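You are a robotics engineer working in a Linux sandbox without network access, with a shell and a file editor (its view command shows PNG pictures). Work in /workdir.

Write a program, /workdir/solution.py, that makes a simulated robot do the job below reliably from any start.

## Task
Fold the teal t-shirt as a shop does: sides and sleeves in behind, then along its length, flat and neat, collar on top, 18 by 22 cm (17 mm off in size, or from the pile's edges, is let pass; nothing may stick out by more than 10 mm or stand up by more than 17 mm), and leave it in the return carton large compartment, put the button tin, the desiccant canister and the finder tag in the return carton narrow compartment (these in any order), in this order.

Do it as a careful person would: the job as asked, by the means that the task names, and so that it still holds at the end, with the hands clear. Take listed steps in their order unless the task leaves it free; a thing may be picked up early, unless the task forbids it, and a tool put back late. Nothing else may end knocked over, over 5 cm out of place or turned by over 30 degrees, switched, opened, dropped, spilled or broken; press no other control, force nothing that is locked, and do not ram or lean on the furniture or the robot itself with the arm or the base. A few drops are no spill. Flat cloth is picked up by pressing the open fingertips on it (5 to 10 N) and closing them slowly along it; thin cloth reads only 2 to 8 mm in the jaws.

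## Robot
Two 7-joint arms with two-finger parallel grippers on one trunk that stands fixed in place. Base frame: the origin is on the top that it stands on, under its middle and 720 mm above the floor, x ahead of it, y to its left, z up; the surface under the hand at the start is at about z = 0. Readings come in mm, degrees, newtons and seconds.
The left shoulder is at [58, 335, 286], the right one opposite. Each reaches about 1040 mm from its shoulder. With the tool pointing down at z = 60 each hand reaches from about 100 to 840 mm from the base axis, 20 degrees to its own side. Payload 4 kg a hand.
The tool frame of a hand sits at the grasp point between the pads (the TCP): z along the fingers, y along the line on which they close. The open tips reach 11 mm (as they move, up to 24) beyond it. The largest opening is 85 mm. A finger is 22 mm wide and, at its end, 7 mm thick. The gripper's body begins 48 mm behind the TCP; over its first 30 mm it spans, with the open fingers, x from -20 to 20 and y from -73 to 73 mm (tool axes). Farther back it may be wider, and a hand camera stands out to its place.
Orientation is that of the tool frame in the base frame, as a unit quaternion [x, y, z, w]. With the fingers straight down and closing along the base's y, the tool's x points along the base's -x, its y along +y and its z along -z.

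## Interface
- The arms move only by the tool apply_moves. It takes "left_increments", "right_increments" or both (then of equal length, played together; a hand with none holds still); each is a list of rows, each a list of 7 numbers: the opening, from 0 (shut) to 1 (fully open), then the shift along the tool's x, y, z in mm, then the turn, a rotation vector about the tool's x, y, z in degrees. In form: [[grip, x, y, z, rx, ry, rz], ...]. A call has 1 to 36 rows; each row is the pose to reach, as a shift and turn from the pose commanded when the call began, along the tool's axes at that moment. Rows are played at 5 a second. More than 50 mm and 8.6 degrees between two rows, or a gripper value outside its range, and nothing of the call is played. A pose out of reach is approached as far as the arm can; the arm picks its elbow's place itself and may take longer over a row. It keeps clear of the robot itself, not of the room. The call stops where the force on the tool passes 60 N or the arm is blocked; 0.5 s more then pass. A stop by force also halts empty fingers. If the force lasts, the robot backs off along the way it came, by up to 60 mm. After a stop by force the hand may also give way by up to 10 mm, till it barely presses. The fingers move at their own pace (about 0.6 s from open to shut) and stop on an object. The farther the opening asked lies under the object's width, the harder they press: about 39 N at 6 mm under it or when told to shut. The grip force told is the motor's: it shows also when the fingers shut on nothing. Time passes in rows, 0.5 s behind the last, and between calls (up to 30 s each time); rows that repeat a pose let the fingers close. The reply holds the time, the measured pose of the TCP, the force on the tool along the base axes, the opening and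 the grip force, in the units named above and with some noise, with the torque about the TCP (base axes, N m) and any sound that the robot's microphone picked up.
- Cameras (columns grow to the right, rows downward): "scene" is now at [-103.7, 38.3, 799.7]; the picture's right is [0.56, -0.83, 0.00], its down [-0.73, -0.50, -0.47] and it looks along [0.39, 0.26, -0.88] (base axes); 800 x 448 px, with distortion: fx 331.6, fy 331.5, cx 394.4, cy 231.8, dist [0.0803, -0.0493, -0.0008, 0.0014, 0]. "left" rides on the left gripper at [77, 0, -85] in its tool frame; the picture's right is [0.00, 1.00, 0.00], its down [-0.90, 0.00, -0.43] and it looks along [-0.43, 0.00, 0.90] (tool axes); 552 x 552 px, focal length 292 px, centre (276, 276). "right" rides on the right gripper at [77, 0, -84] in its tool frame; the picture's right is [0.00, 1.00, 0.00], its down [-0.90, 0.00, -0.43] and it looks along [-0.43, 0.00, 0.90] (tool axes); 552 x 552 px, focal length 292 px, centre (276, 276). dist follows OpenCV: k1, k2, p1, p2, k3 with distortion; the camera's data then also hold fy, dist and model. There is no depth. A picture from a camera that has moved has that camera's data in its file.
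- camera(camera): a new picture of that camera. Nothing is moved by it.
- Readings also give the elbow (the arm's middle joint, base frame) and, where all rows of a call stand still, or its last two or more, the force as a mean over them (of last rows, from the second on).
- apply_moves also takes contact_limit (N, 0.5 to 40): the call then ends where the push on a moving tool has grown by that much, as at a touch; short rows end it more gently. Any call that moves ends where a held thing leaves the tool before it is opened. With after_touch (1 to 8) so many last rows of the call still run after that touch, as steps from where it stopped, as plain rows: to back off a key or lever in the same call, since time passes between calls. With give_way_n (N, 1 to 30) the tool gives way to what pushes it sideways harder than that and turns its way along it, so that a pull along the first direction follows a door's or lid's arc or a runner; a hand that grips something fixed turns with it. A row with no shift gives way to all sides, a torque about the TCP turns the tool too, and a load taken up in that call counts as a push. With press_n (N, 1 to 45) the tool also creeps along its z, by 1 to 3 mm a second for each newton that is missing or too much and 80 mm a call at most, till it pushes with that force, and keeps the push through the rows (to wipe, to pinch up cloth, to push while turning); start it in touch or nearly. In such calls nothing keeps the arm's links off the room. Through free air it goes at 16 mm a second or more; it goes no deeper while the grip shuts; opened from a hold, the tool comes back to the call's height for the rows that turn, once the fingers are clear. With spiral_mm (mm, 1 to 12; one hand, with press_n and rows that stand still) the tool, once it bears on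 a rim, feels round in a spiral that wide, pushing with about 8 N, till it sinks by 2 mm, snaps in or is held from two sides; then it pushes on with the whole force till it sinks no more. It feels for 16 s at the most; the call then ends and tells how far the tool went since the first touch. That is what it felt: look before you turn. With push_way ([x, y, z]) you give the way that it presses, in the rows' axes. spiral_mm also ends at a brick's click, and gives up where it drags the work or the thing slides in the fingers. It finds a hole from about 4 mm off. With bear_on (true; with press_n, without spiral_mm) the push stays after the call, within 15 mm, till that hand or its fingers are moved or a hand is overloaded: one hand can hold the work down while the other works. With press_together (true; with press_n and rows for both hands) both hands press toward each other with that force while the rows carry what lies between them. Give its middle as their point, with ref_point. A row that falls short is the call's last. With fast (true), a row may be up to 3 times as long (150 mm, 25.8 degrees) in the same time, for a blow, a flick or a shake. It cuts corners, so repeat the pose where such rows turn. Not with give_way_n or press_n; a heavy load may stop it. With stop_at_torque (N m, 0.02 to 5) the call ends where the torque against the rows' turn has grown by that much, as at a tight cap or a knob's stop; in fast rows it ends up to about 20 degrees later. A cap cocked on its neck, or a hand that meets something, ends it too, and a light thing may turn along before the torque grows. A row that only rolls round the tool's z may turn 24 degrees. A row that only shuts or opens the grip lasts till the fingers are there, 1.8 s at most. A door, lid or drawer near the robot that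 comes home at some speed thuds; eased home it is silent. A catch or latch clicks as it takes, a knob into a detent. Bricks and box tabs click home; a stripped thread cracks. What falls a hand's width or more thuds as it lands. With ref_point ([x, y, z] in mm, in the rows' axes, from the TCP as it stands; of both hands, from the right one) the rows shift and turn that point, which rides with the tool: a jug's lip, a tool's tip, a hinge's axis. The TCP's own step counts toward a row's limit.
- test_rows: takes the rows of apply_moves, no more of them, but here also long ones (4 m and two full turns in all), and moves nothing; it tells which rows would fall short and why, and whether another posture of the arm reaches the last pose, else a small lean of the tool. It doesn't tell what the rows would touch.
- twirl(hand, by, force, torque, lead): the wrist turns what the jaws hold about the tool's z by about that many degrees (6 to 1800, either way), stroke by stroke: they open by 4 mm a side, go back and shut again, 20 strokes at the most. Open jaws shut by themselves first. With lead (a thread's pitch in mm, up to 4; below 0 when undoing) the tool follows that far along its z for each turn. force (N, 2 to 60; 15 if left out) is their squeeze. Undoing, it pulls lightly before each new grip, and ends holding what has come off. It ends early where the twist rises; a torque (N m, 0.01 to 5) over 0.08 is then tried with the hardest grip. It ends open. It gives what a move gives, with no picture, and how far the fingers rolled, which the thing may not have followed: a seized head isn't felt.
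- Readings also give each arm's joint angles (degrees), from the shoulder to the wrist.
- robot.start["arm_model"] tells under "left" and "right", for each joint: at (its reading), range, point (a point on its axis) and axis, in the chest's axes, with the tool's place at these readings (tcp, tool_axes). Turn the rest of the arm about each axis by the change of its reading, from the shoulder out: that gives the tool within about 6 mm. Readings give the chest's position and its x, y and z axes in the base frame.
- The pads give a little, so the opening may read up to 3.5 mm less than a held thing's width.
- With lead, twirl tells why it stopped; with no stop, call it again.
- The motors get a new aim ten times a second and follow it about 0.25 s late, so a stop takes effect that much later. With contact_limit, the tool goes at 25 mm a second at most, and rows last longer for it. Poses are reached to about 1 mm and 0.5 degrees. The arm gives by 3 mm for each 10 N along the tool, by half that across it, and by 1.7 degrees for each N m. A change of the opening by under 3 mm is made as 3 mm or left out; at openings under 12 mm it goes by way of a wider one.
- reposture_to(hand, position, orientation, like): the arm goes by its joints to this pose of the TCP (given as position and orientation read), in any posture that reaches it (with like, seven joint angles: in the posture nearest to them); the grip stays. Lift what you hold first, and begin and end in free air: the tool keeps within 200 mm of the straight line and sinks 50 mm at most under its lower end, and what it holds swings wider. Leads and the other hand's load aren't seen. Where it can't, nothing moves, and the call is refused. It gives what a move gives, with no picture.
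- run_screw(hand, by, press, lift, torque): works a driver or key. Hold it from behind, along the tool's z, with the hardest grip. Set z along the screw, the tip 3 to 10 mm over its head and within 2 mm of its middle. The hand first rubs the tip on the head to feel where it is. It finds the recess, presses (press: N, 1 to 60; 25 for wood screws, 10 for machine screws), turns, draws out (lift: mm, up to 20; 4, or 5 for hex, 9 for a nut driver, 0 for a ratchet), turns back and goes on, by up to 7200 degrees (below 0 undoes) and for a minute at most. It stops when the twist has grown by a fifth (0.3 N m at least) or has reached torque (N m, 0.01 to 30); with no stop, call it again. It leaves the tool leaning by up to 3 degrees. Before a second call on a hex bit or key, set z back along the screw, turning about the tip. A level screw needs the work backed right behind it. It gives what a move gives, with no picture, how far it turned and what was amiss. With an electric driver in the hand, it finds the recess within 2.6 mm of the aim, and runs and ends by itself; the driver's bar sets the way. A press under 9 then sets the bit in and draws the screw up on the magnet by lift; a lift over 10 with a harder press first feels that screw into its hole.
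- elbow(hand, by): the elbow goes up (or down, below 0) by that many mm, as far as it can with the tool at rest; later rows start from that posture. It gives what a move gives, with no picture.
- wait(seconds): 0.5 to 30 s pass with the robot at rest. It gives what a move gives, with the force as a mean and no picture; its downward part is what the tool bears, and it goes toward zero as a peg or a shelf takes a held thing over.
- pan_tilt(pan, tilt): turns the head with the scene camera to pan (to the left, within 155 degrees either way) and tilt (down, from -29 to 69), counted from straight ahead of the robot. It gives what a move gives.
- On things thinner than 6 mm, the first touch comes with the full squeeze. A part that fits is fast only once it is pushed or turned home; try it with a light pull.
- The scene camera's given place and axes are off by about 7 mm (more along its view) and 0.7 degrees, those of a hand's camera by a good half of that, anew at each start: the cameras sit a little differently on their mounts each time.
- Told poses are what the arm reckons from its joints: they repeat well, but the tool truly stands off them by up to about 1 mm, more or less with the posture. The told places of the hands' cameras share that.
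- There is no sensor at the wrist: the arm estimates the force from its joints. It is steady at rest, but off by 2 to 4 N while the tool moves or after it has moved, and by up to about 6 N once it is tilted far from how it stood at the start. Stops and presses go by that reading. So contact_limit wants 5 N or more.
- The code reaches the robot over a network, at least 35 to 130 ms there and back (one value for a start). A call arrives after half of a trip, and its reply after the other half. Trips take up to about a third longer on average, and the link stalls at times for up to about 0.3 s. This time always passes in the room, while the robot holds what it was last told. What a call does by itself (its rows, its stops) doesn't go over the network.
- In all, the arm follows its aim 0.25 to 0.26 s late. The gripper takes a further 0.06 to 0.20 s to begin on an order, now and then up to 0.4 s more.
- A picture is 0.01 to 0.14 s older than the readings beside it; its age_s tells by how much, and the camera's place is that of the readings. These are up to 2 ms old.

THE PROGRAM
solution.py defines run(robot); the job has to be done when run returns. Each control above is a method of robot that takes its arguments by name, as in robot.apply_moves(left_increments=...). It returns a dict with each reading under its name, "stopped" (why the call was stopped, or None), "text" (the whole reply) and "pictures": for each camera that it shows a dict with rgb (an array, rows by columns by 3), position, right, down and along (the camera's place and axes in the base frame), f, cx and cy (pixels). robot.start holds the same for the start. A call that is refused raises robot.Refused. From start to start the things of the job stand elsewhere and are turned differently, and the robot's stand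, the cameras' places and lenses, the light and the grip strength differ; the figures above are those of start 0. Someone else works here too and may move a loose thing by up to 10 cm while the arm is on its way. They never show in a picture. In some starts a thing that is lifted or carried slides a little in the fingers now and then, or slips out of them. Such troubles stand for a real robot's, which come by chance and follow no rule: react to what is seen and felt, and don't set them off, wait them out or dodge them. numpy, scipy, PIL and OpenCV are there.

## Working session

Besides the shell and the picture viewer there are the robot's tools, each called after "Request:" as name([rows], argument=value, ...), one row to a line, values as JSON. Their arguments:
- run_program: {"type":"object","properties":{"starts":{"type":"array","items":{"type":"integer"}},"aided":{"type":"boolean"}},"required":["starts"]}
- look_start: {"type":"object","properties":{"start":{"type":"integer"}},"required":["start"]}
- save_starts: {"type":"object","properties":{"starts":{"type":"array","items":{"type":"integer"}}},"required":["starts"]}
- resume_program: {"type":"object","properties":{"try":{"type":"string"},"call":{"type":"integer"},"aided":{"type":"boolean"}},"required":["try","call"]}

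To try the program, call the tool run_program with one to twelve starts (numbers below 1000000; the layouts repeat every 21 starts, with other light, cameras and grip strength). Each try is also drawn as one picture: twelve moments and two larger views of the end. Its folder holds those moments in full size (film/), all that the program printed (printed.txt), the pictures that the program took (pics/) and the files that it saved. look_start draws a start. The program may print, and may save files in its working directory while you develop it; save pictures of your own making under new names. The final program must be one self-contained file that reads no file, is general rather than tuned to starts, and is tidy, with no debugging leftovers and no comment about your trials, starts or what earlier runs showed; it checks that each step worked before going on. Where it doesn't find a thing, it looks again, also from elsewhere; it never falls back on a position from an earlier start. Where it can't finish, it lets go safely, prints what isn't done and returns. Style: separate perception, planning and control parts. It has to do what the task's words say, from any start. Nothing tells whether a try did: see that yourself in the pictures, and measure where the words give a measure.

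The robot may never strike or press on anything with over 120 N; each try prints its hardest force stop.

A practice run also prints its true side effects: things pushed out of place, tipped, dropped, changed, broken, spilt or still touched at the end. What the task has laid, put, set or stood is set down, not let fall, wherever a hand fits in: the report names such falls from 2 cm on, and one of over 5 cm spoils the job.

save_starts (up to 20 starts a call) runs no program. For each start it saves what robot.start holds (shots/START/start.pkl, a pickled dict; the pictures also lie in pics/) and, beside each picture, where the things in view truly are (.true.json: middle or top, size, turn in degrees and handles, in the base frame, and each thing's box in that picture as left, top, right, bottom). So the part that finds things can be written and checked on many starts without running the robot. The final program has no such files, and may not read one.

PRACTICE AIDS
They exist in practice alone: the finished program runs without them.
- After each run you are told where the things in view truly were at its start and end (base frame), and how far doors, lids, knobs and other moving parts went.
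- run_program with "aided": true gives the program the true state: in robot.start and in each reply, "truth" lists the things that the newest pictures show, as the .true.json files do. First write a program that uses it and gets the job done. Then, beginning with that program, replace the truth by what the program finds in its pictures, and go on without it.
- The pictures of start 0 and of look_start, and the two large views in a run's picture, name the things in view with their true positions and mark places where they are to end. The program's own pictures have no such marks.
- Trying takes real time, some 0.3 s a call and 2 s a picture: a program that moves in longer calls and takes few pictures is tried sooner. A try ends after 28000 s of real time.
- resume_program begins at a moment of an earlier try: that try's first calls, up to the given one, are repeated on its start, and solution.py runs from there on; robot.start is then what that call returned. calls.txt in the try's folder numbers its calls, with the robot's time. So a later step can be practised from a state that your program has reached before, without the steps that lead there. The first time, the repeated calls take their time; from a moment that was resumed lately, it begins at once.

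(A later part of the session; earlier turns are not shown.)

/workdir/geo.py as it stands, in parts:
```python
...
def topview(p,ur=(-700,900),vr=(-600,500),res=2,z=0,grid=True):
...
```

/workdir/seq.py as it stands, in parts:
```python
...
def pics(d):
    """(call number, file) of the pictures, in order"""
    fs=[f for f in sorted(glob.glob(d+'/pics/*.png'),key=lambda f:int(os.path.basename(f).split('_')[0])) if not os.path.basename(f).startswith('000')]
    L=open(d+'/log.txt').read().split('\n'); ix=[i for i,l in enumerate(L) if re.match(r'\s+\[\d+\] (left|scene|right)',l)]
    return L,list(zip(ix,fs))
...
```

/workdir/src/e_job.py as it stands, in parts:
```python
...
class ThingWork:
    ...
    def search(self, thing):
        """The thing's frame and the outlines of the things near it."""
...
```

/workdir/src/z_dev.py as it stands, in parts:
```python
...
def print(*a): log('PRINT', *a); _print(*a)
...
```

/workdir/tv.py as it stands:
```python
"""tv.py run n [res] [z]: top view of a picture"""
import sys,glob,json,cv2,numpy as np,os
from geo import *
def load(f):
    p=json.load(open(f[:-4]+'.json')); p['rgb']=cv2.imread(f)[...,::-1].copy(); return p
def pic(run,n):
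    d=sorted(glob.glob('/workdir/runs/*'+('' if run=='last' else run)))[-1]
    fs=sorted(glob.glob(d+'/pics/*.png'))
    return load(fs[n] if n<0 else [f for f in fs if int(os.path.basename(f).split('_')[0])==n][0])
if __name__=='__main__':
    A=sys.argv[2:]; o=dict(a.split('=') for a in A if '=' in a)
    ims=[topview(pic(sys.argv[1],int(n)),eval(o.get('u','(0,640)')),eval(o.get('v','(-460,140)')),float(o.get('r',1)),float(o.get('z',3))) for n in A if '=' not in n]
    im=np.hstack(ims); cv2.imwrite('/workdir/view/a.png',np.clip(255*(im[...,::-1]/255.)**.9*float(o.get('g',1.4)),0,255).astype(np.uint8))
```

```bash
cd /workdir && cat src/e_job.py src/z_dev.py build.sh; cat x1.py; cat seq.py
```

```text
# ------------------------------------------------------------------------------------------ job

ROUNDS, SPREADING_STEPS = 4, 14


class Site:
    """The robot at its counter: the wall, the carton, and the mat where the shirt is folded."""

    def __init__(self, robot):
        angle, distance = self.locate_wall(robot)
        to_work = Rotation.from_euler("z", -angle, degrees=True)
        self.reach = Reach(robot.start, to_work, -distance)
        self.arms = Arms(robot, to_work, self.reach)
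        self.carton = self.locate_carton()
        self.calibrate()
        near_side = self.carton.world(rectangle(CARTON_SIZE))[:, 0].min()
        self.mat = Frame((min(305, near_side - 203), self.reach.wall + 496), 0)

    @staticmethod
    def locate_wall(robot):
        reply = robot.start
        for pan in (20, -20, 60, None):
            try:
                return find_wall(Picture(reply["pictures"]["scene"], Rotation.identity()),
                                 np.arange(-90, 90, 0.5), np.arange(250.0, 750, 6))
            except Setback:
                if pan is None:
                    raise
                robot.pan_tilt(pan=pan, tilt=55)
                reply = robot.camera(camera="scene")

    def from_head(self, find):
        """What `find` makes of the head camera's picture, turning the head till it is found."""
        for direction, tilt in ((-20, 58), (15, 55), (-50, 60), (-20, 68)):
            self.arms.aim_head(direction, tilt)
            try:
                return find(self.arms.picture("scene"))
            except Setback as setback:
                missing = setback
        raise missing

    def locate_carton(self):
        return self.from_head(lambda picture: find_carton(picture, (500, self.reach.wall + 380), (1100, 760)))

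    def rest(self):
        return pose((60, self.reach.wall + 118), 200, 30, self.arms.poses[RIGHT][6])

    def look(self, place, height, turn=-90):
        """The left camera's picture from above a place, with the right hand out of the way."""
        self.arms.move(48, left=[view_pose(place, height, turn)], right=[self.rest()])
        return self.arms.picture(LEFT)

    def calibrate(self):
        """Sees the carton from two opposite sides: half the difference is the camera's error."""
        place = self.carton.origin
        pictures = [self.look(place, 500, turn) for turn in (90, -90)]
        first, second = (find_carton(picture, place, (440, 540)) for picture in pictures)
        error = (second.origin - first.origin) / 2
        if length(error) < 15:
            self.arms.camera_error = pictures[1].axes[:2, :2] @ error * 500 / (500 - CARTON_HEIGHT)
            self.carton = Frame(second.origin - error, second.angle)
        else:
            self.carton = second
        picture = self.look((300, self.reach.wall + 220), 520)
        self.reach.wall = -find_wall(picture, np.arange(-3, 3.1, 0.5),
                                     np.arange(-40, 40, 2) - self.reach.wall)[1]

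    def see_carton(self):
        """Finds the carton anew from above, and returns that picture."""
        try:
            picture = self.look(self.carton.origin, 480)
            self.carton = find_carton(picture, self.carton.origin, (520, 620))
        except Setback:
            place = self.locate_carton().origin
            picture = self.look(place, 500)
            self.carton = find_carton(picture, place, (520, 620))
        return picture

    def compartment(self):
        """The large compartment's frame, its y away from the wall."""
        return Frame(self.carton.world((0, LARGE_MIDDLE)), wrapped(self.carton.angle, 180))


class ShirtWork:
    """Spreads the shirt face down with its collar to the wall, folds it and lays it in the carton."""

    def __init__(self, site):
        self.site, self.arms, self.reach, self.mat = site, site.arms, site.reach, site.mat
        self.last_holds = []

    def do(self):
        for _ in range(ROUNDS):
            try:
                shirt = self.spread()
                frame = shirt.body()[0]
                for side in (1, -1):
                    shirt = self.fold_side(shirt, frame, side)
                self.carry(self.fold_length(shirt, frame))
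                return self.flatten()
            except Setback as setback:
                print("t-shirt:", setback)
                self.put_down()
        raise Setback("the t-shirt did not come out right")

    def survey(self, y=-210, height=580, level=3):
        """The shirt as the left camera sees it from above the mat."""
        picture = self.site.look(self.mat.world((0, y)), height)
        return Shirt(picture, level, self.mat.world((150, -150)), (1100, 760))

    def put_down(self):
        """Lowers whatever the hands still hold onto the mat, and lets go."""
        poses = self.arms.poses
        holding = [hand for hand in SIDE if self.arms.holds_cloth(hand) and poses[hand][2] > 60]
        free = [hand for hand in SIDE if hand not in holding]
        if free:
            self.arms.release(*free)
        if holding:
            places = {hand: self.mat.world((SIDE[hand] * 90, -220)) for hand in holding}
            self.arms.move(**{hand: [pose(place, max(poses[hand][2], 300), 0), pose(place, 40, 0)]
                              for hand, place in places.items()})
            self.arms.release(*holding)

    def spread(self):
        hem_lays = side_lays = 0
        for _ in range(SPREADING_STEPS):
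            shirt = self.survey()
            frame = shirt.body()[0]
            on_mat = abs(frame.angle) < 8 and length(frame.origin - self.mat.origin) < 30
            if on_mat and shirt.is_spread() and not shirt.shows_print:
                return shirt
            corners = {hand: shirt.hem_corner(side) for hand, side in SIDE.items()}
            flank = self.free_flank(shirt, corners)
            try:
                if hem_lays < 2 and not shirt.shows_print and self.hem_is_free(corners):
                    hem_lays += 1
                    self.lay_by_hem(shirt, corners)
                elif side_lays < 2 and flank:
                    hem_lays, side_lays = 0, side_lays + 1
                    self.lay_by_side(shirt, *flank)
                else:
                    hem_lays = side_lays = 0
                    self.pull_out(shirt)
            except Setback as setback:
                print("t-shirt:", setback)
                self.put_down()
        raise Setback("the t-shirt would not lie flat")

    @staticmethod
    def hem_is_free(corners):
        if None in corners.values():
            return False
        left, right = (corners[hand].world(np.multiply(HEM_CORNER, (side, 1))) for hand, side in SIDE.items())
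        return 220 < length(left - right) < 345 and abs(heading(left - right)) < 45

    @staticmethod
    def free_flank(shirt, corners):
        """The side and frame of a flank whose hem corner and cuff can both be taken, or None."""
        flanks = [(*shirt.flank(side), side, 11 if corners[hand] else 6) for hand, side in SIDE.items()]
        flanks = [(miss, side, frame) for frame, miss, side, limit in flanks
                  if miss < limit and abs(frame.angle) < 65]
        return min(flanks, key=lambda flank: flank[0])[1:] if flanks else None

    def pull_out(self, shirt):
        """Hangs the shirt by a tip, takes the tip farthest from it too, and lays it out by both."""
        arms, mat = self.arms, self.mat
        tip, inward = choose_tip(shirt, self.reach, self.last_holds)
        spot = tip + 24 * unit(inward)
        turn = self.reach.turn_for(RIGHT, spot, inward, 20)
        arms.move(left=[pose(mat.world((330, 70)), 360, 0)])
        arms.pinch(right=plan_pinch(self.reach, RIGHT, spot, turn, 0.6))
        top, end = mat.world((195 + 0.75 * (mat.origin[0] - 305), -100)), np.array([80, mat.origin[1] - 360])
        final = turn + wrapped(-60 - inward, 180)
        final = self.reach.turn_for(RIGHT, top, final, final)
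        low = 560 - length(top - end)
        arms.draw(right=[pose(spot + (0, -20), 180, turn), pose(top - (40, 20), 400, final)]
                  + 3 * [pose(top, 560, final)])
        arms.draw(right=[pose((top + end) / 2, (560 + low) / 2, final), pose(end, low, final)],
                  left=[pose(mat.world((330, 70)), 360, -45), pose(mat.world((270, 10)), 380, -90)])

        arms.move(48, left=[view_pose(top + (-90, -60), 480, -90)])
        rope = Shirt(arms.picture(LEFT), 3, top + (-150, -100), (700, 600))
        tip, inward = rope.tip(length(rope.rim - end))
        spot = tip + 17 * unit(inward)
        turn = self.reach.turn_for(LEFT, spot, inward + 90, -45)
        span = min(0.95 * (length(spot - end) + 0.75 * low), 430)
        arms.pinch(left=plan_pinch(self.reach, LEFT, spot, turn, 0.38, inward))

        left = top + (20, 30)
        right, hang = left - span * unit(15), np.array([top[0] + 100, self.reach.wall + 85])
        arms.draw(left=[pose(tip + (0, -30), 180, turn)] + 3 * [pose(hang, 350, turn)],
                  right=[pose(end + (15, 0), 220, final)] + 3 * [pose(hang + (-span, 15), 350, final)])
        arms.draw(left=[pose(left + (40, -170), 180, turn), pose(left, 11, turn)],
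                  right=[pose(right + (35, -100), 180, final), pose(right, 20, final)])
        arms.release(LEFT, RIGHT, grip=0.5)
        self.last_holds = [left, right]

    def lay_by_side(self, shirt, side, frame):
        """Hangs the shirt by a hem corner and the cuff above it, and lays it down on its print."""
        rim = frame.local(shirt.rim) * (side, 1)
        near_hem = rim[length(rim - HEM_CORNER) < 60]
        near_cuff = rim[length(rim - CUFF) < 90]
        rows = {LEFT: near_hem[:, 1].max() - 18,
                RIGHT: near_cuff[np.argmax(near_cuff[:, 0] - 0.15 * abs(near_cuff[:, 1] + 320)), 1]}
        turns, pinches, holds = {LEFT: -90, RIGHT: 90}, {}, {}
        for hand, y in rows.items():
            x = shirt.edge(frame, 0, side, y, 9) - side * 18
            pinches[hand] = plan_pinch(self.reach, hand, frame.world((x, y)), turns[hand] + frame.angle,
                                       0.42, frame.angle + 90 + 90 * side)
            holds[hand] = abs(x) + 9, y
        self.arms.pinch(**pinches)
        self.arms.draw(**{hand: [pose(frame.world((side * 60, y)), out + 20, turns[hand] + frame.angle)]
                          + 3 * [pose(self.mat.world((150, y - 5)), out + 295, turns[hand])]
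                          for hand, (out, y) in holds.items()})
        hanging = Shirt(self.arms.picture("scene"), 300, self.mat.world((150, -200)), (700, 700))
        self.arms.draw(36, **plan_side_lay(self.mat, holds, turns, -1 if hanging.shows_print else 1))
        self.last_holds = []
        self.arms.release(LEFT, RIGHT)

    def lay_by_hem(self, shirt, corners):
        """Hangs the shirt by both hem corners and draws it out smooth."""
        pinches = {}
        for hand, side in SIDE.items():
            frame = corners[hand]
            x = shirt.edge(frame, 0, side, -24) - side * 14
            spot = frame.world((x, shirt.edge(frame, 1, 1, x) - 20))
            pinches[hand] = plan_pinch(self.reach, hand, spot, frame.angle, 0.45, frame.angle - 90)
        self.arms.pinch(**pinches)
        for ways in plan_hem_lay(self.mat):
            self.arms.draw(45, **ways)
        self.last_holds = []
        self.arms.release(LEFT, RIGHT, grip=0.5)

    def fold_side(self, shirt, frame, side):
        """Turns one side with its sleeve onto the back."""
        line = side * PILE_SIZE[0] / 2
        pinches, arcs = {}, {}
        for hand, y, turn in ((LEFT, -16, -90), (RIGHT, -318, 90)):
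            x = shirt.edge(frame, 0, side, y, 9) - side * 20
            pinches[hand] = plan_pinch(self.reach, hand, frame.world((x, y)), turn + frame.angle, 0.45,
                                       frame.angle + 90 + 90 * side)
            arcs[hand] = plan_fold(frame, (x, y), (2 * line - x, y), turn, 0.75, 8, (0, 0), (25 * side, 0))
        self.arms.pinch(**pinches)
        self.arms.draw(30, **arcs)
        self.arms.release(LEFT, RIGHT, grip=0.35)
        shirt = self.survey(level=6)
        miss = max(abs(shirt.edge(frame, 0, side, y, 40) - line) for y in (-40, -130, -220, -310))
        if miss > 15:
            raise Setback(f"a side fold is {miss:.0f} mm off its line")
        return shirt

    def fold_length(self, strip, frame):
        """Turns the hem over onto the collar."""
        middle = np.mean([strip.edge(frame, 0, side, y) for side in (1, -1) for y in (-60, -200, -340)])
        pinches, arcs = {}, {}
        for hand, side in SIDE.items():
            x, lean = middle + side * 62, (-15 * side, 0)
            start, end = (x, strip.edge(frame, 1, 1, x) - 24), (x, strip.edge(frame, 1, -1, x, 4) + 36)
            pinches[hand] = plan_pinch(self.reach, hand, frame.world(start), frame.angle, 0.5,
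                                       frame.angle - 90, 0, turned(lean, frame.angle))
            arcs[hand] = plan_fold(frame, start, end, 0, 0.8, 22, lean, lean)
        self.arms.pinch(**pinches)
        self.arms.draw(35, **arcs)
        self.arms.release(LEFT, RIGHT)
        pile = self.survey(-310, 450, 12)
        self.check_pile(pile)
        return pile

    @staticmethod
    def check_pile(pile):
        frame, size = pile.box()
        ragged = pile.raggedness(frame)
        print(f"t-shirt: pile of {size[0]:.0f} by {size[1]:.0f} mm, {ragged:.0f} mm sticks out")
        if abs(size - PILE_SIZE).max() > 25 or ragged > 18:
            raise Setback("the pile is not neat")

    def carry(self, pile):
        """Takes the pile by its folded end and lays it in the carton, turning the collar up."""
        self.site.see_carton()
        box = pile.box()[0]
        end = Frame(box.world((0, np.mean([pile.edge(box, 1, 1, x) for x in (-56, 56)]))), box.angle)
        self.arms.move(48, left=[pose(end.world((100, 0)), 210, 0)], right=[pose(end.world((-100, 0)), 180, 0)])
        self.arms.pinch(**{hand: plan_pinch(self.reach, hand, way[0][:2], end.angle, 0.55, end.angle - 90,
                                            0, way[0][4:6], 6)
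                           for hand, way in plan_pile_way(end, [(-20, 0)]).items()})
        self.arms.draw(35, **plan_pile_way(end, [(-45, 70), (-110, 170), (-120, 280)]))
        goal = self.site.compartment()
        self.arms.draw(40, **plan_pile_way(goal, 3 * [(97, 280)]))
        self.arms.draw(30, **plan_pile_way(goal, [(97, 222), (22, 150), (-63, 50), (-88, 14)]))
        self.arms.release(LEFT, RIGHT)

    def flatten(self):
        """Pats the pile flat in the carton, and checks it."""
        goal = self.site.compartment()
        frame, size = Shirt(self.site.look(goal.origin, 420), 20, goal.origin, (500, 500)).box()
        self.arms.move(48, left=plan_pats(frame, size) + [pose(frame.origin, 120, frame.angle - 90, 0.5)])
        pile = Shirt(self.site.look(goal.origin, 420), 20, goal.origin, (500, 500))
        self.check_pile(pile)
        if (abs(goal.local(pile.rim)) > LARGE_SIZE / 2 + 3).any():
            raise Setback("the pile does not lie within the compartment")


class ThingWork:
    """Puts the small things in the narrow compartment with the left hand."""

    def __init__(self, site):
        self.site, self.arms, self.reach = site, site.arms, site.reach

    def do(self, thing):
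        for _ in range(4):
            try:
                frame, others = self.search(thing)
                self.set_down(thing, *self.pick_up(thing, frame, others))
                return
            except Setback as setback:
                print(thing.name + ":", setback)
                self.put_down()
        raise Setback(f"the {thing.name} could not be put in")

    def put_down(self):
        now = self.arms.poses[LEFT]
        self.arms.move(left=[changed(now, 0, 0.8), changed(now, 100, 0.8)])

    def search(self, thing):
        """The thing's frame and the outlines of the things near it."""
        self.site.see_carton()
        for offset in ((-70, 150), (90, 170), (-220, 60), (-350, -150), (0, -250)):
            place = self.site.carton.world(offset)
            picture = self.site.look(place, 470, self.reach.turn_for(LEFT, place, 90, -90))
            frames = {each: find_thing(picture, each, place, (700, 500), self.site.carton) for each in THINGS}
            if frames[thing]:
                return frames[thing], [frame.world(polyline(rectangle((each.length, each.width)), 5))
                                       for each, frame in frames.items() if frame and each != thing]
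        raise Setback("it is not in view")

    def pick_up(self, thing, frame, others):
        arms, carton = self.arms, self.site.carton
        obstacles = np.vstack(others + [carton.world(polyline(rectangle(CARTON_SIZE), 5))])
        for _ in range(4):
            grasp = plan_grasp(self.reach, thing, frame, obstacles)
            arms.move(left=[changed(arms.poses[LEFT], 0, grasp[6]), changed(grasp, 70)])
            seen = find_thing(arms.picture(LEFT), thing, frame.origin, (300, 300), carton)
            if seen is None:
                raise Setback("it is no longer where it was")
            moved, frame = length(seen.origin - frame.origin), seen
            if moved < 8:
                break
        grasp[:2] = frame.origin
        arms.move(left=[changed(grasp, 40)])
        if arms.move(contact_limit=10, left=[grasp]):
            raise Setback("a finger met something")
        arms.move(left=3 * [changed(grasp, 0, 0)])
        self.check_hold(thing)
        arms.move(30, left=[changed(grasp, CARTON_HEIGHT + 12, 0)])
        self.check_hold(thing)
        return frame, grasp

    def check_hold(self, thing):
        if self.arms.width(LEFT) < thing.width - 6:
            raise Setback("it is not in the fingers")

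    def set_down(self, thing, frame, grasp):
        arms = self.arms
        setting = plan_setting(self.reach, thing, frame, grasp, self.site.carton)
        arms.move(30, left=[changed(setting, CARTON_HEIGHT + 12 - CARTON_FLOOR)])
        self.check_hold(thing)
        arms.move(contact_limit=7, left=[changed(setting, -2)])
        if arms.poses[LEFT][2] > setting[2] + 16:
            raise Setback("it does not go down into the compartment")
        grip = (arms.width(LEFT) + 11) / JAW
        arms.move(left=[changed(arms.poses[LEFT], rise, grip) for rise in (0, 0, 0, 20, 90)])


def run(robot):
    undone = ["teal t-shirt"] + [thing.name for thing in THINGS]
    try:
        site = Site(robot)
        ShirtWork(site).do()
        undone.remove("teal t-shirt")
        for thing in THINGS:
            ThingWork(site).do(thing)
            undone.remove(thing.name)
        site.see_carton()
    except (Setback, robot.Refused) as reason:
        print("stopped:", reason)
    print("not done: " + ", ".join(undone) if undone else "done")


# ---- development logging
import time as _time, inspect as _inspect, traceback as _tb
_W = Rotation.from_euler('z', -45, degrees=True)
def log(*a):
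    with open('log.txt', 'a') as f: _print(' '.join(map(str, a)).replace(', ', ','), file=f)
_print = print
def print(*a): log('PRINT', *a); _print(*a)
class _Proxy:
    def __init__(s, r): s.r = r; s.start = r.start; s.Refused = r.Refused; s.n = 0; s.t0 = _time.time(); s.truth(r.start, 'start')
    def truth(s, r, tag):
        o = []
        for t in r.get('truth', []):
            i = lambda x: np.round(_W.apply(x)).astype(int).tolist()
            if 'shirt' in t['name']: o += ['k', i(t['own_corners']), 'neck', i(t['neck']), 'top', t['top_z'], 'open', t['lies_open']]
            elif 'centre' in t and getattr(s, 'things', 0): o += [t['name'][:3], i(t['centre']), t.get('tilt')]
        log('    ', tag, *o)
    def __getattr__(s, name):
        def call(**kw):
            st = [f.function for f in _inspect.stack(0)[1:7] if f.function not in ('move', 'run', '_run', 'do', 'call', '<lambda>', '<dictcomp>', '<listcomp>', 'picture', 'from_head')][:2]
            s.things = any(x in ('search', 'pick_up', 'set_down') for x in st)
            r = getattr(s.r, name)(**kw); s.n += 1
            if name == 'camera': s.truth(r, f"[{s.n}] {kw['camera']}"); return r
            def f(h):
                R = _W * Rotation.from_quat(r[h + '_orientation']); z = R.apply([0, 0, 1]); p = _W.apply(r[h + '_position']) + z * tip_reach(r[h + '_width'] / 85)
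                return f"{h[0].upper()}{np.round(p).astype(int).tolist()} t{heading(R.apply([1,0,0])):.0f} l{np.round(unit(heading(z))*np.degrees(np.arccos(min(1,-z[2])))).astype(int).tolist()} w{r[h+'_width']} F{np.round(r[h+'_ft_force']).astype(int).tolist()}"
            n = len(kw.get('left_increments', kw.get('right_increments', [])))
            log(f"[{s.n} {_time.time()-s.t0:.0f} t={r['time']}] {'<'.join(st)} {name if name!='apply_moves' else n} {f('left')} | {f('right')} {(r['stopped'] or '')[:90]}")
            with open('joints.txt', 'a') as g: _print(s.n, st[0], *[f"{h[0].upper()} q{np.round(r[h+'_joint angles']).astype(int).tolist()} e{np.round(_W.apply(r[h+'_elbow'])).astype(int).tolist()}".replace(' ', '') for h in SIDE], file=g)
            for l in r['text'].split('\n'):
                if ':' not in l[:28] and 'allow a turn' not in l and not l.startswith('stopped'): log('   NOTE', l[:170])
            return r
        return call
_run = run
def run(robot):
    robot = _Proxy(robot)
    try: (globals().get('dev') or _run)(robot)
    except Exception: log(_tb.format_exc()); raise
#!/bin/bash
# build.sh final | dev [extra.py]
cd /workdir; cat src/a_head.py src/b_perception.py src/c_planning.py src/d_control.py src/e_job.py > prog.py
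if [ "$1" = final ]; then cp prog.py solution.py; else cat prog.py src/z_dev.py $2 > solution.py; fi
python -c "import ast;ast.parse(open('solution.py').read())" && wc -l solution.py
ROUNDS, SPREADING_STEPS = 1, 6
def _cp(pile):
    frame, size = pile.box(); print(f"pile {size[0]:.0f}x{size[1]:.0f} rag {pile.raggedness(frame):.0f}")
ShirtWork.check_pile = staticmethod(_cp)
def dev(robot):
    site = Site(robot); log('SITE wall', site.reach.wall, 'carton', site.carton.origin.round(1), round(site.carton.angle,1), 'err', site.arms.camera_error.round(1), 'frame', site.arms.to_work.as_rotvec(degrees=True)[2].round(1))
    try: ShirtWork(site).do()
    except Setback as e: print(e)
    for thing in THINGS:
        try: ThingWork(site).do(thing)
        except Setback as e: print(e)
    site.see_carton()
"""seq.py batch [only=..] [r=res] [n=max]: the surveys of each run in a row, labelled with the step that followed"""
import sys,glob,re,os,cv2,numpy as np
from geo import *
from tv import load
o=dict(a.split('=') for a in sys.argv[2:]); res=float(o.get('r',3.2)); rows=[]
def pics(d):
    """(call number, file) of the pictures, in order"""
    fs=[f for f in sorted(glob.glob(d+'/pics/*.png'),key=lambda f:int(os.path.basename(f).split('_')[0])) if not os.path.basename(f).startswith('000')]
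    L=open(d+'/log.txt').read().split('\n'); ix=[i for i,l in enumerate(L) if re.match(r'\s+\[\d+\] (left|scene|right)',l)]
    return L,list(zip(ix,fs))
if __name__=='__main__':
  for d in sorted(glob.glob(f'runs/{sys.argv[1]}_*'),key=lambda d:int(d.split('start')[-1])):
    s=d.split('start')[-1]
    if 'only' in o and s not in o['only'].split(','): continue
    L,P=pics(d); T=[]
    for i,f in P:
        if 'survey' not in L[i-1] and 'flatten' not in L[i-1]: continue
        nx=' '.join(L[i+1:i+3]); m=re.search(r'lay_by_\w+|pull_out|fold_\w+|see_carton|carry|flatten',nx)
        ur=eval(o.get('u','(0,620)')) if 'flatten' not in L[i-1] else tuple(np.array(eval(o.get('u','(0,620)')))+300)
        im=topview(load(f),ur,eval(o.get('v','(-460,120)')),res,3,grid=False)[...,::-1].astype(float); im=np.clip(im*110/np.median(im[im>0]),0,255).astype(np.uint8).copy()
        cv2.putText(im,f"{s}:{L[i].split()[0]}{m.group(0).replace('lay_by_','') if m else ''}",(3,12),0,.42,(0,255,255)); T.append(im)
    rows.append(T[int(o.get('a',0)):int(o.get('n',9))])
  n=max(map(len,rows)); z=0*rows[0][0]; rows=[np.hstack(r+[z]*(n-len(r))) for r in rows]; k=int(o.get('k',1))
  while len(rows)%k: rows.append(0*rows[0])
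  cv2.imwrite('view/a.png',np.vstack([np.hstack(rows[i:i+k]) for i in range(0,len(rows),k)]))
```

```bash
cd /workdir && ls runs | tr '\n' ' '; python seq.py 026 only=0,1,2,3,4,7 r=2.6 n=7
```

```text
003_start1 004_start1 005_start1 005_start14 005_start19 006_start1 007_start1 008_start1 009_start1 010_start0 010_start1 010_start10 010_start11 010_start2 010_start3 010_start4 010_start5 010_start6 010_start7 010_start8 010_start9 011_start1 012_start1 013_start1 014_start1 015_start1 016_start1 017_start1 018_start1 019_start1 020_start1 021_start1 022_start1 023_start1 024_start1 025_start0 025_start1 025_start14 025_start17 025_start19 025_start2 025_start3 025_start4 025_start5 025_start6 025_start7 025_start8 026_start0 026_start1 026_start14 026_start15 026_start17 026_start18 026_start19 026_start2 026_start20 026_start3 026_start4 026_start7 
```

View /workdir/view/a.png

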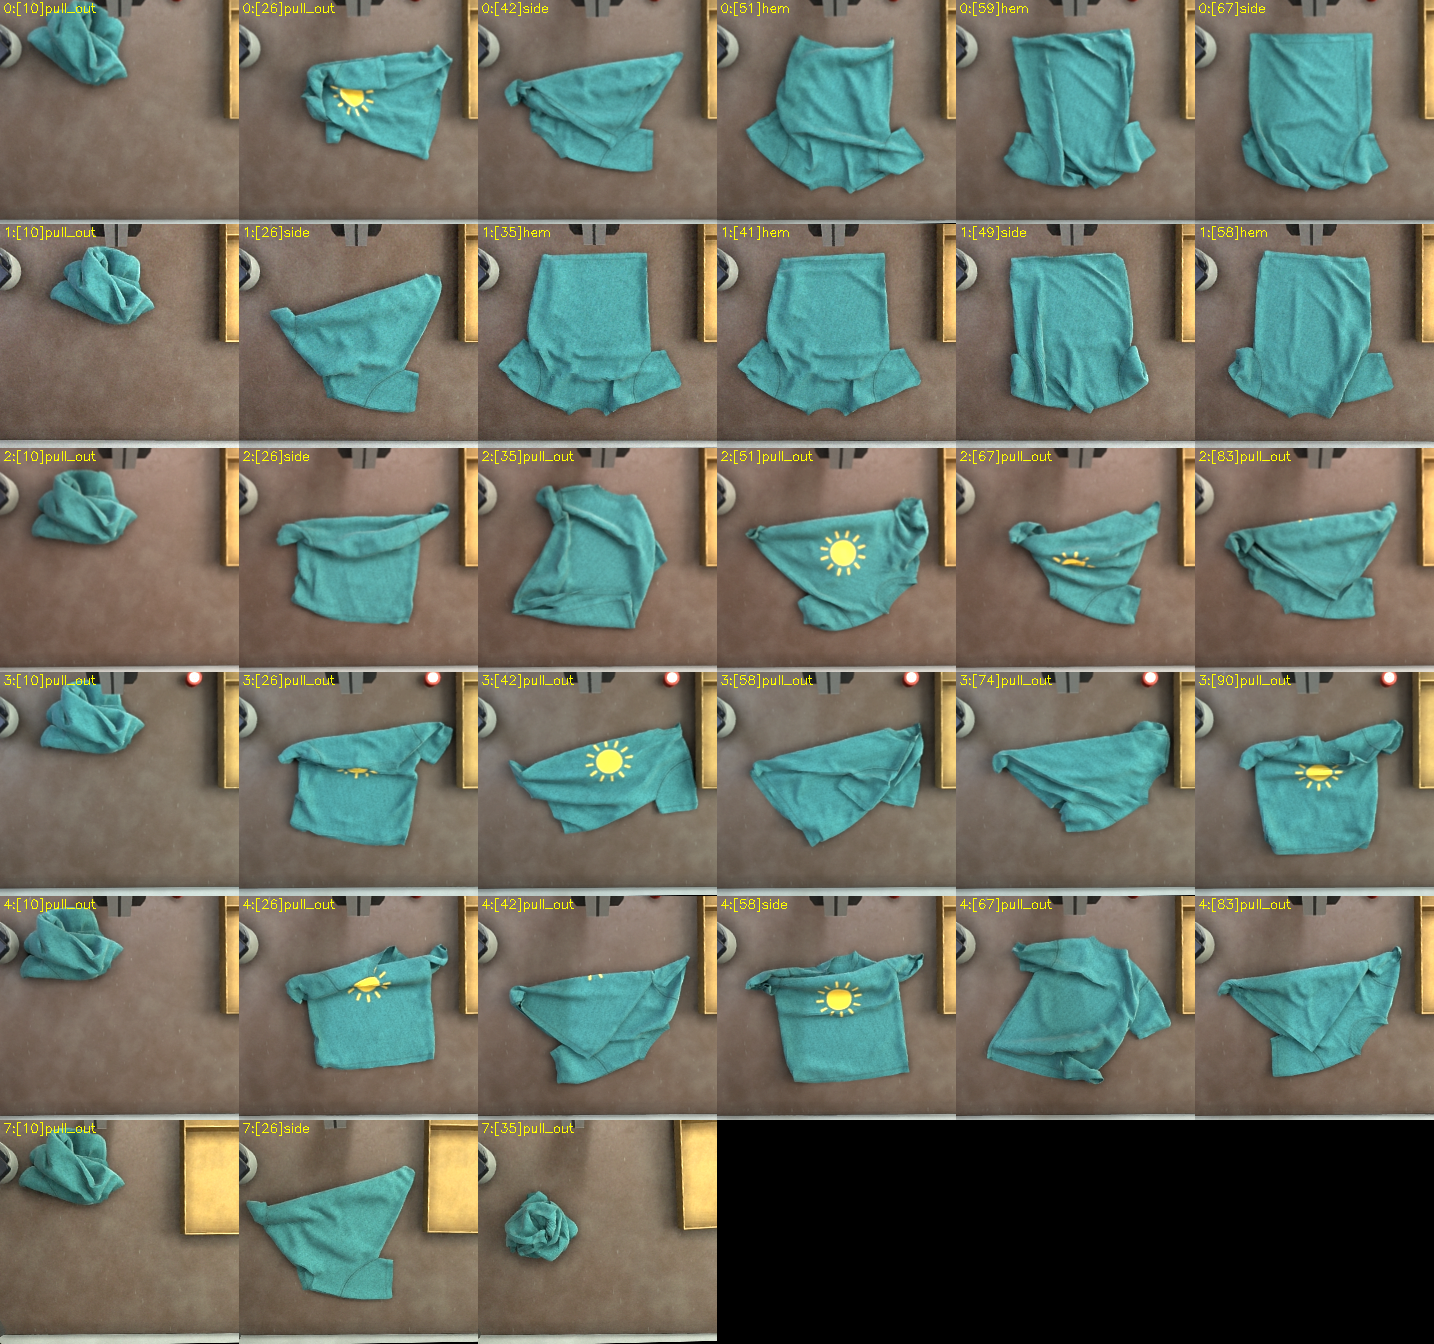

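```bash
cd /workdir && cat tv.py | head -40; cat geo.py | head -40; for s in 1 15 19 0; do echo == $s; grep -E "^\s+\[(26|35|41|49|51)\] left" runs/026_start$s/log.txt | cut -c1-200; done; python - <<'E'
import json,glob
f=sorted(glob.glob('/workdir/shots/1/*.true.json'))[0]
d=json.load(open(f))
for t in (d if isinstance(d,list) else d['things']):
    if 'shirt' in t['name']: print(t)
E
```

```text
"""tv.py run n [res] [z]: top view of a picture"""
import sys,glob,json,cv2,numpy as np,os
from geo import *
def load(f):
    p=json.load(open(f[:-4]+'.json')); p['rgb']=cv2.imread(f)[...,::-1].copy(); return p
def pic(run,n):
    d=sorted(glob.glob('/workdir/runs/*'+('' if run=='last' else run)))[-1]
    fs=sorted(glob.glob(d+'/pics/*.png'))
    return load(fs[n] if n<0 else [f for f in fs if int(os.path.basename(f).split('_')[0])==n][0])
if __name__=='__main__':
    A=sys.argv[2:]; o=dict(a.split('=') for a in A if '=' in a)
    ims=[topview(pic(sys.argv[1],int(n)),eval(o.get('u','(0,640)')),eval(o.get('v','(-460,140)')),float(o.get('r',1)),float(o.get('z',3))) for n in A if '=' not in n]
    im=np.hstack(ims); cv2.imwrite('/workdir/view/a.png',np.clip(255*(im[...,::-1]/255.)**.9*float(o.get('g',1.4)),0,255).astype(np.uint8))
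import numpy as np, cv2
def project(p, P):
    P=np.asarray(P,float); d=P-np.asarray(p['position'])
    x=d@np.asarray(p['right']); y=d@np.asarray(p['down']); z=d@np.asarray(p['along'])
    z=np.where(z<1,np.nan,z)
    x=x/z;y=y/z
    if p.get('dist') is not None:
        k1,k2,p1,p2,k3=p['dist']; r2=x*x+y*y
        r2=np.where(r2>2.5,np.nan,r2)
        k=1+k1*r2+k2*r2**2+k3*r2**3
        x,y=x*k+2*p1*x*y+p2*(r2+2*x*x), y*k+p1*(r2+2*y*y)+2*p2*x*y
    return np.stack([p['f']*x+p['cx'],p.get('fy',p['f'])*y+p['cy']],-1)
S=np.sqrt(.5)
def topview(p,ur=(-700,900),vr=(-600,500),res=2,z=0,grid=True):
    # u along the table (right), v across (up)
    u=np.arange(ur[0],ur[1],res); v=np.arange(vr[1],vr[0],-res)
    U,V=np.meshgrid(u,v)
    P=np.stack([(U-V)*S,(U+V)*S,np.full_like(U,z,dtype=float)],-1)
    q=np.nan_to_num(project(p,P),nan=-10).astype(np.float32)
    im=cv2.remap(p['rgb'],q[...,0],q[...,1],cv2.INTER_LINEAR)
    if grid:
        for a in range(int(np.ceil(ur[0]/100))*100,ur[1],100):
            c=int((a-ur[0])/res); im[::4,c]=(255,255,0); cv2.putText(im,str(a),(c+2,12),0,.35,(255,255,0))
        for a in range(int(np.floor(vr[0]/100))*100+100,vr[1]+1,100):
            r=int((vr[1]-a)/res); im[r,::4]=(255,255,0); cv2.putText(im,str(a),(2,r-2),0,.35,(255,255,0))
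    return im
== 1
     [26] left k [[363,-204,2],[508,-28,2],[444,-365,11],[122,-122,4]] neck [215,-276,3] top 37.0 open 0.62
     [35] left k [[193,22,1],[427,48,2],[520,-302,8],[67,-255,5]] neck [286,-356,2] top 33.0 open 0.9
     [41] left k [[195,18,2],[422,47,2],[522,-294,9],[67,-255,5]] neck [286,-357,2] top 31.0 open 0.9
     [49] left k [[161,16,2],[410,41,2],[489,-242,1],[159,-268,1]] neck [320,-342,2] top 36.0 open 0.82
== 15
     [26] left k [[366,-215,2],[511,-37,2],[456,-363,2],[138,-134,10]] neck [220,-285,2] top 43.0 open 0.6
     [35] left k [[199,28,2],[418,28,2],[517,-308,3],[66,-262,4]] neck [282,-363,2] top 26.0 open 0.89
     [51] left k [[159,26,2],[433,20,2],[461,-283,1],[146,-269,1]] neck [295,-371,2] top 31.0 open 0.86
== 19
     [26] left k [[351,-223,2],[515,-29,2],[437,-371,9],[129,-119,11]] neck [224,-282,2] top 39.0 open 0.6
     [35] left k [[202,34,2],[435,42,2],[516,-304,8],[64,-256,10]] neck [280,-354,2] top 25.0 open 0.9
     [41] left k [[204,30,2],[433,42,2],[518,-298,8],[64,-256,10]] neck [280,-354,2] top 24.0 open 0.9
     [51] left k [[199,-192,43],[252,-206,4],[436,-317,1],[159,-309,1]] neck [289,-388,3] top 67.0 open 0.48
== 0
     [26] left k [[491,-246,2],[541,-42,9],[362,-107,32],[257,-235,15]] neck [181,-117,29] top 52.0 open 0.51
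     [51] left k [[257,-6,2],[441,9,29],[523,-293,3],[78,-221,2]] neck [290,-355,2] top 35.0 open 0.76Traceback (most recent call last):
  File "<stdin>", line 2, in <module>
IndexError: list index out of range
```

```bash
cd /workdir && python seq.py 026 only=1,15,19 r=1.3 a=1 n=3 u='(20,600)' v='(-440,100)'
```

```text
(no output)
```

View /workdir/view/a.png

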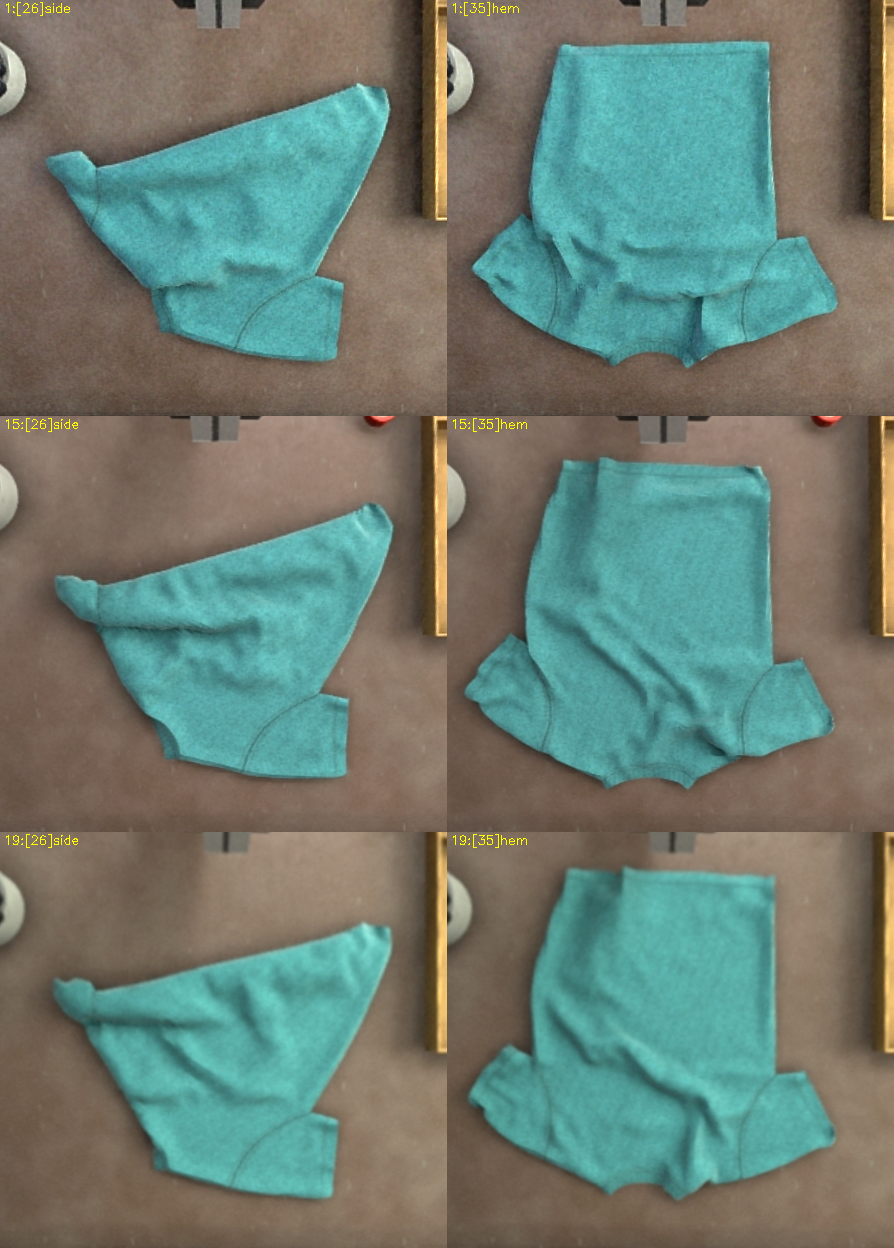

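```bash
cd /workdir && cat > rope.py <<'E'
import sys,glob,re,cv2,numpy as np
from geo import *
from tv import load
from seq import pics
o=dict(a.split('=') for a in sys.argv[2:]); T=[]
for d in sorted(glob.glob(f'runs/{sys.argv[1]}_*'),key=lambda d:int(d.split('start')[-1])):
    s=d.split('start')[-1]; L,P=pics(d); c=0
    for i,f in P:
        if 'pull_out' not in L[i-1] or 'left' not in L[i]: continue
        c+=1
        if not int(o.get('a',1))<=c<=int(o.get('n',1)): continue
        ur,vr,res=(40,640),(-400,80),1.7
        im=topview(load(f),ur,vr,res,3,grid=False)[...,::-1].astype(float); im=np.clip(im*110/np.median(im[im>0]),0,255).astype(np.uint8).copy()
        m=re.search(r'k (\S+)',L[i])
        if m:
            for j,k in enumerate(eval(m.group(1))): cv2.circle(im,(int((k[0]-ur[0])/res),int((vr[1]-k[1])/res)),3,(0,0,255) if j<2 else (255,255,255),1)
        cv2.putText(im,f"{s}:{L[i].split()[0]}",(3,12),0,.42,(0,255,255)); T.append(im)
k=4
while len(T)%k: T.append(0*T[0])
cv2.imwrite('view/a.png',np.vstack([np.hstack(T[i:i+k]) for i in range(0,len(T),k)]))
E
python rope.py 026; head -32 runs/026_start2/log.txt | cut -c1-190
```

```text
     start k [[202,-57,1],[267,-45,1],[308,-38,5],[121,-78,1]] neck [321,-83,1] top 73.0 open 0.24 but [586,203,10] 0 des [739,193,17] 0 fin [794,210,11] 0
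[1 2 t=1.4] aim_head<locate_carton pan_tilt L[698,406,232] t135 l[0,0] w85.1 F[0,0,0] | R[302,-225,249] t135 l[0,0] w85.1 F[0,0,0] 
     [2] scene k [[202,-57,1],[267,-45,1],[308,-38,5],[121,-78,1]] neck [321,-83,1] top 73.0 open 0.24
[3 12 t=5.6] look<calibrate 14 L[658,-78,379] t90 l[0,10] w0.0 F[1,0,0] | R[60,-324,200] t30 l[0,0] w85.1 F[0,0,0] 
     [4] left k [[202,-57,1],[267,-45,1],[308,-38,5],[121,-78,1]] neck [321,-83,1] top 73.0 open 0.24
[5 26 t=11.6] look<calibrate 23 L[658,34,378] t-90 l[0,-10] w0.0 F[-1,-1,0] | R[60,-324,200] t30 l[0,0] w85.1 F[0,0,0] 
     [6] left k [[202,-57,1],[267,-45,1],[308,-38,5],[121,-78,1]] neck [321,-83,1] top 73.0 open 0.24
[7 35 t=14.4] look<calibrate 9 L[300,-166,399] t-90 l[0,-10] w0.0 F[0,0,-1] | R[60,-324,200] t30 l[0,0] w85.1 F[0,0,0] 
     [8] left k [[202,-57,1],[267,-45,1],[308,-38,5],[121,-78,1]] neck [321,-83,1] top 73.0 open 0.24
SITE wall -448.0 carton [683.8 -17.6] 0.1 err [-0.9 -3.7] frame -45.0
[9 39 t=15.6] look<survey 2 L[305,-106,458] t-90 l[0,-10] w0.0 F[0,-1,1] | R[60,-330,200] t30 l[0,0] w85.1 F[0,0,0] 
     [10] left k [[202,-57,1],[267,-45,1],[308,-38,5],[121,-78,1]] neck [321,-83,1] top 73.0 open 0.24
[11 47 t=19.0] pull_out<spread 12 L[636,118,359] t0 l[0,0] w0.0 F[1,-1,1] | R[60,-330,200] t30 l[0,0] w85.1 F[0,0,0] 
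[12 54 t=21.3] pinch<pull_out 8 L[635,118,360] t0 l[0,0] w0.0 F[1,-1,1] | R[104,-85,120] t35 l[0,0] w51.4 F[1,1,-1] 
[13 92 t=22.6] pinch<pull_out 4 L[635,118,360] t0 l[0,0] w0.0 F[1,0,1] | R[105,-85,1] t35 l[0,0] w51.4 F[0,-1,3] 
[14 295 t=29.6] pinch<pull_out 4 L[635,118,360] t0 l[0,0] w0.0 F[1,-1,2] | R[105,-85,1] t35 l[0,0] w5.9 F[0,0,2] 
[15 429 t=34.8] draw<pull_out 23 L[635,118,360] t0 l[0,0] w0.0 F[1,-1,1] | R[500,-53,560] t117 l[42,15] w4.8 F[0,0,0] 
[16 527 t=39.1] draw<pull_out 18 L[575,58,380] t-90 l[0,0] w0.0 F[0,1,1] | R[80,-312,67] t120 l[0,0] w4.8 F[0,1,-1] 
[17 559 t=40.6] pull_out<spread 5 L[410,-55,358] t-90 l[0,-10] w0.0 F[1,0,0] | R[80,-312,67] t120 l[0,0] w4.8 F[0,1,0] 
     [18] left k [[281,-226,2],[275,-177,2],[327,-41,6],[64,-295,62]] neck [265,-234,19] top 96.0 open 0.28
[19 617 t=43.3] pinch<pull_out 10 L[329,-45,120] t-25 l[-3,3] w31.8 F[0,0,1] | R[80,-312,67] t120 l[0,0] w4.8 F[0,1,0] 
[20 646 t=44.7] pinch<pull_out 4 L[329,-45,3] t-25 l[-3,3] w31.8 F[0,-1,8] | R[80,-312,67] t120 l[0,0] w4.8 F[0,1,0] 
[21 678 t=46.0] pinch<pull_out 4 L[323,-59,2] t-25 l[-3,3] w1.9 F[0,0,4] | R[80,-312,67] t120 l[0,0] w4.8 F[0,1,0] 
[22 767 t=50.3] draw<pull_out 18 L[601,-363,349] t-25 l[3,-9] w1.9 F[0,-1,0] | R[220,-348,350] t120 l[0,0] w4.8 F[1,1,0] 
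[23 843 t=54.0] draw<pull_out 12 L[520,-23,11] t-25 l[0,0] w1.9 F[1,0,1] | R[154,-120,21] t120 l[0,0] w4.8 F[0,0,-1] 
[24 872 t=55.9] release<pull_out 5 L[521,-23,106] t-25 l[0,0] w42.2 F[0,-1,1] | R[153,-120,115] t120 l[0,0] w42.9 F[0,-1,-1] 
[25 882 t=58.9] look<survey 12 L[306,-106,458] t-90 l[0,-10] w0.0 F[-2,0,0] | R[59,-330,201] t30 l[0,0] w42.9 F[0,0,0] 
     [26] left k [[147,-267,2],[429,-325,3],[527,-28,15],[138,-100,5]] neck [346,-137,6] top 44.0 open 0.59
[27 888 t=62.6] pinch<lay_by_side 11 L[542,-49,120] t-122 l[0,0] w35.1 F[0,-1,1] | R[438,-326,121] t58 l[0,0] w36.6 F[-1,0,-1] 
[28 899 t=64.0] pinch<lay_by_side 4 L[542,-49,3] t-122 l[0,0] w35.5 F[0,-3,10] | R[438,-326,2] t58 l[0,0] w36.6 F[0,1,1] 
[29 921 t=65.3] pinch<lay_by_side 4 L[529,-41,3] t-122 l[0,0] w2.2 F[2,-1,10] | R[422,-317,2] t57 l[0,0] w2.2 F[0,0,1] 
[30 994 t=69.8] draw<lay_by_side 18 L[455,2,457] t-90 l[0,0] w2.2 F[0,-1,0] | R[455,-288,518] t90 l[30,0] w2.2 F[0,0,-1] 
```

View /workdir/view/a.png

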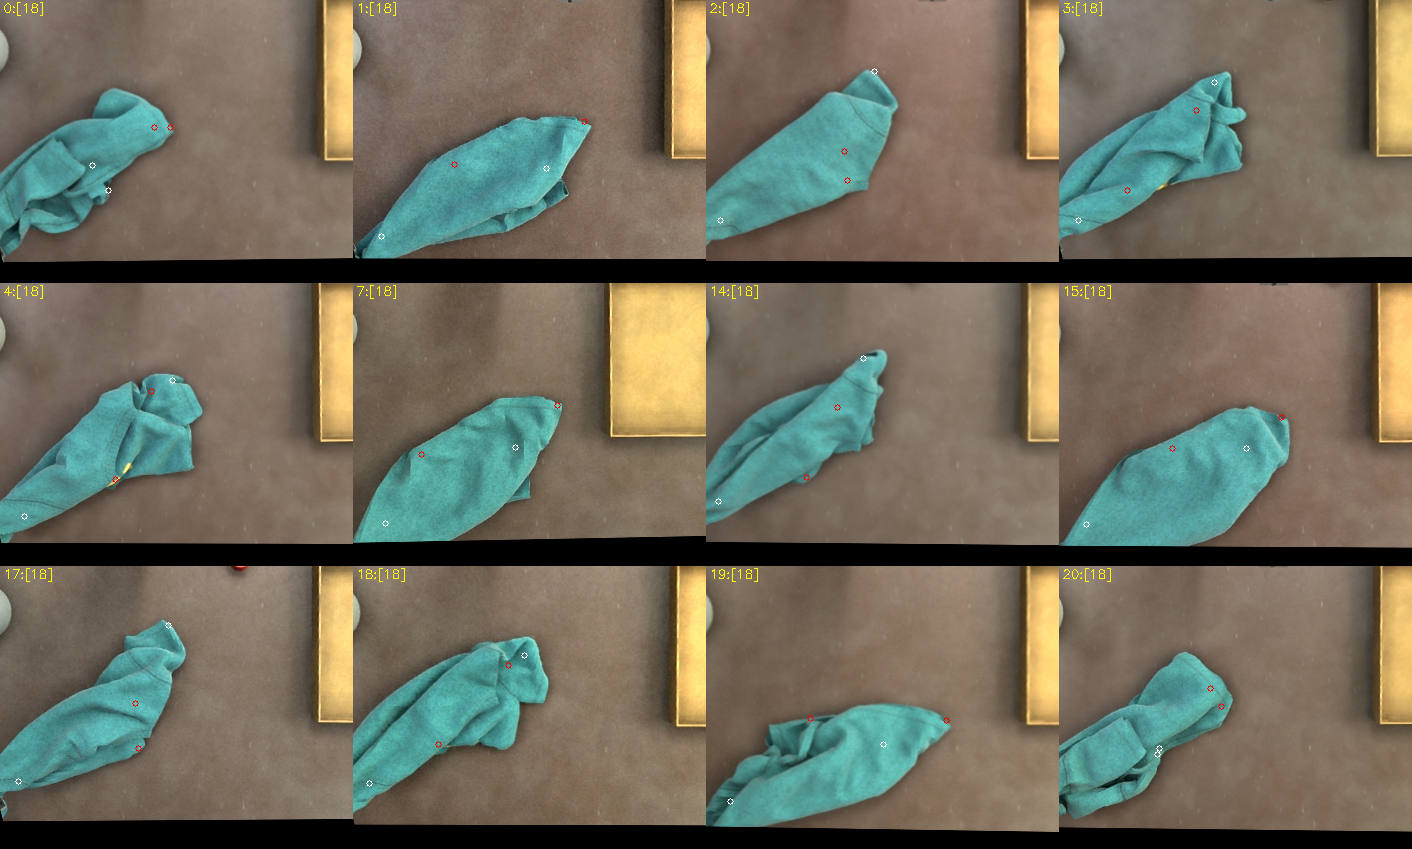

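```bash
cd /workdir && for s in 0 1 2 3 4 7 14 15 17 18 19 20; do echo -n "$s: "; grep -E "^\[(14|15|16) " runs/026_start$s/log.txt | sed -E 's/.*\| //' | tr '\n' ' '; grep -E "^\s+\[10\]" runs/026_start$s/log.txt | sed -E 's/.*k //; s/top.*//'; done | cut -c1-260
```

```text
0: R[304,-60,2] t-30 l[0,0] w4.1 F[0,-1,3]  R[500,-47,560] t-66 l[45,6] w4.1 F[-1,2,-2]  R[84,-311,67] t-60 l[0,0] w4.1 F[0,0,-1]  [279,-81,1] 
1: R[153,-58,1] t17 l[0,0] w7.2 F[0,2,2]  R[500,-48,560] t-63 l[42,15] w6.8 F[1,0,-2]  R[80,-308,67] t-60 l[0,0] w6.8 F[0,2,0]  [359,-112,1] 
2: R[105,-85,1] t35 l[0,0] w5.9 F[0,0,2]  R[500,-53,560] t117 l[42,15] w4.8 F[0,0,0]  R[80,-312,67] t120 l[0,0] w4.8 F[0,1,-1]  [321,-83,1] 
3: R[130,-55,1] t33 l[0,0] w6.9 F[0,-1,3]  R[500,-46,560] t118 l[42,18] w6.3 F[-1,-1,-2]  R[82,-309,66] t120 l[0,0] w6.3 F[2,0,0]  [344,-47,1] 
4: R[72,-65,4] t40 l[-12,21] w3.2 F[0,1,6]  R[500,-53,560] t117 l[42,15] w2.8 F[1,2,-1]  R[80,-312,67] t120 l[0,0] w2.8 F[-1,2,2]  [288,-44,1] 
7: R[78,-42,6] t30 l[-24,-3] w6.8 F[-2,-1,7]  R[431,-43,560] t-61 l[36,12] w6.5 F[0,0,0]  R[86,-308,123] t-59 l[0,0] w6.5 F[0,0,0]  [287,-74,1] 
14: R[177,-101,2] t48 l[0,0] w4.8 F[1,0,2]  R[499,-55,560] t117 l[42,15] w4.5 F[4,1,-4]  R[77,-310,66] t119 l[0,0] w3.9 F[2,-1,-1]  [387,-62,1] 
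15: R[81,-22,2] t5 l[-9,0] w6.4 F[0,-1,3]  R[499,-59,560] t-64 l[42,14] w5.9 F[0,-1,-2]  R[77,-315,66] t-61 l[0,0] w5.9 F[1,0,-2]  [284,-98,1] 
17: R[106,-33,4] t38 l[-12,0] w6.0 F[1,0,6]  R[500,-40,560] t118 l[42,18] w5.6 F[-2,-2,1]  R[83,-302,67] t121 l[0,0] w5.6 F[1,1,0]  [315,-21,1] 
18: R[180,-90,2] t48 l[0,0] w6.0 F[0,1,5]  R[500,-49,560] t117 l[42,15] w5.2 F[-1,0,-2]  R[80,-308,67] t120 l[0,0] w5.2 F[-2,1,0]  [388,-57,1] 
19: R[182,-70,1] t29 l[0,0] w6.9 F[1,0,3]  R[499,-57,560] t-64 l[42,14] w6.9 F[0,-5,-2]  R[74,-309,66] t-61 l[0,0] w6.3 F[-1,0,-1]  [393,-82,1] 
20: R[320,-77,2] t-28 l[0,0] w4.1 F[1,-4,6]  R[499,-54,559] t-63 l[42,15] w4.1 F[0,-2,0]  R[77,-311,66] t-60 l[0,0] w4.1 F[-1,0,3]  [296,-100,1] 
```

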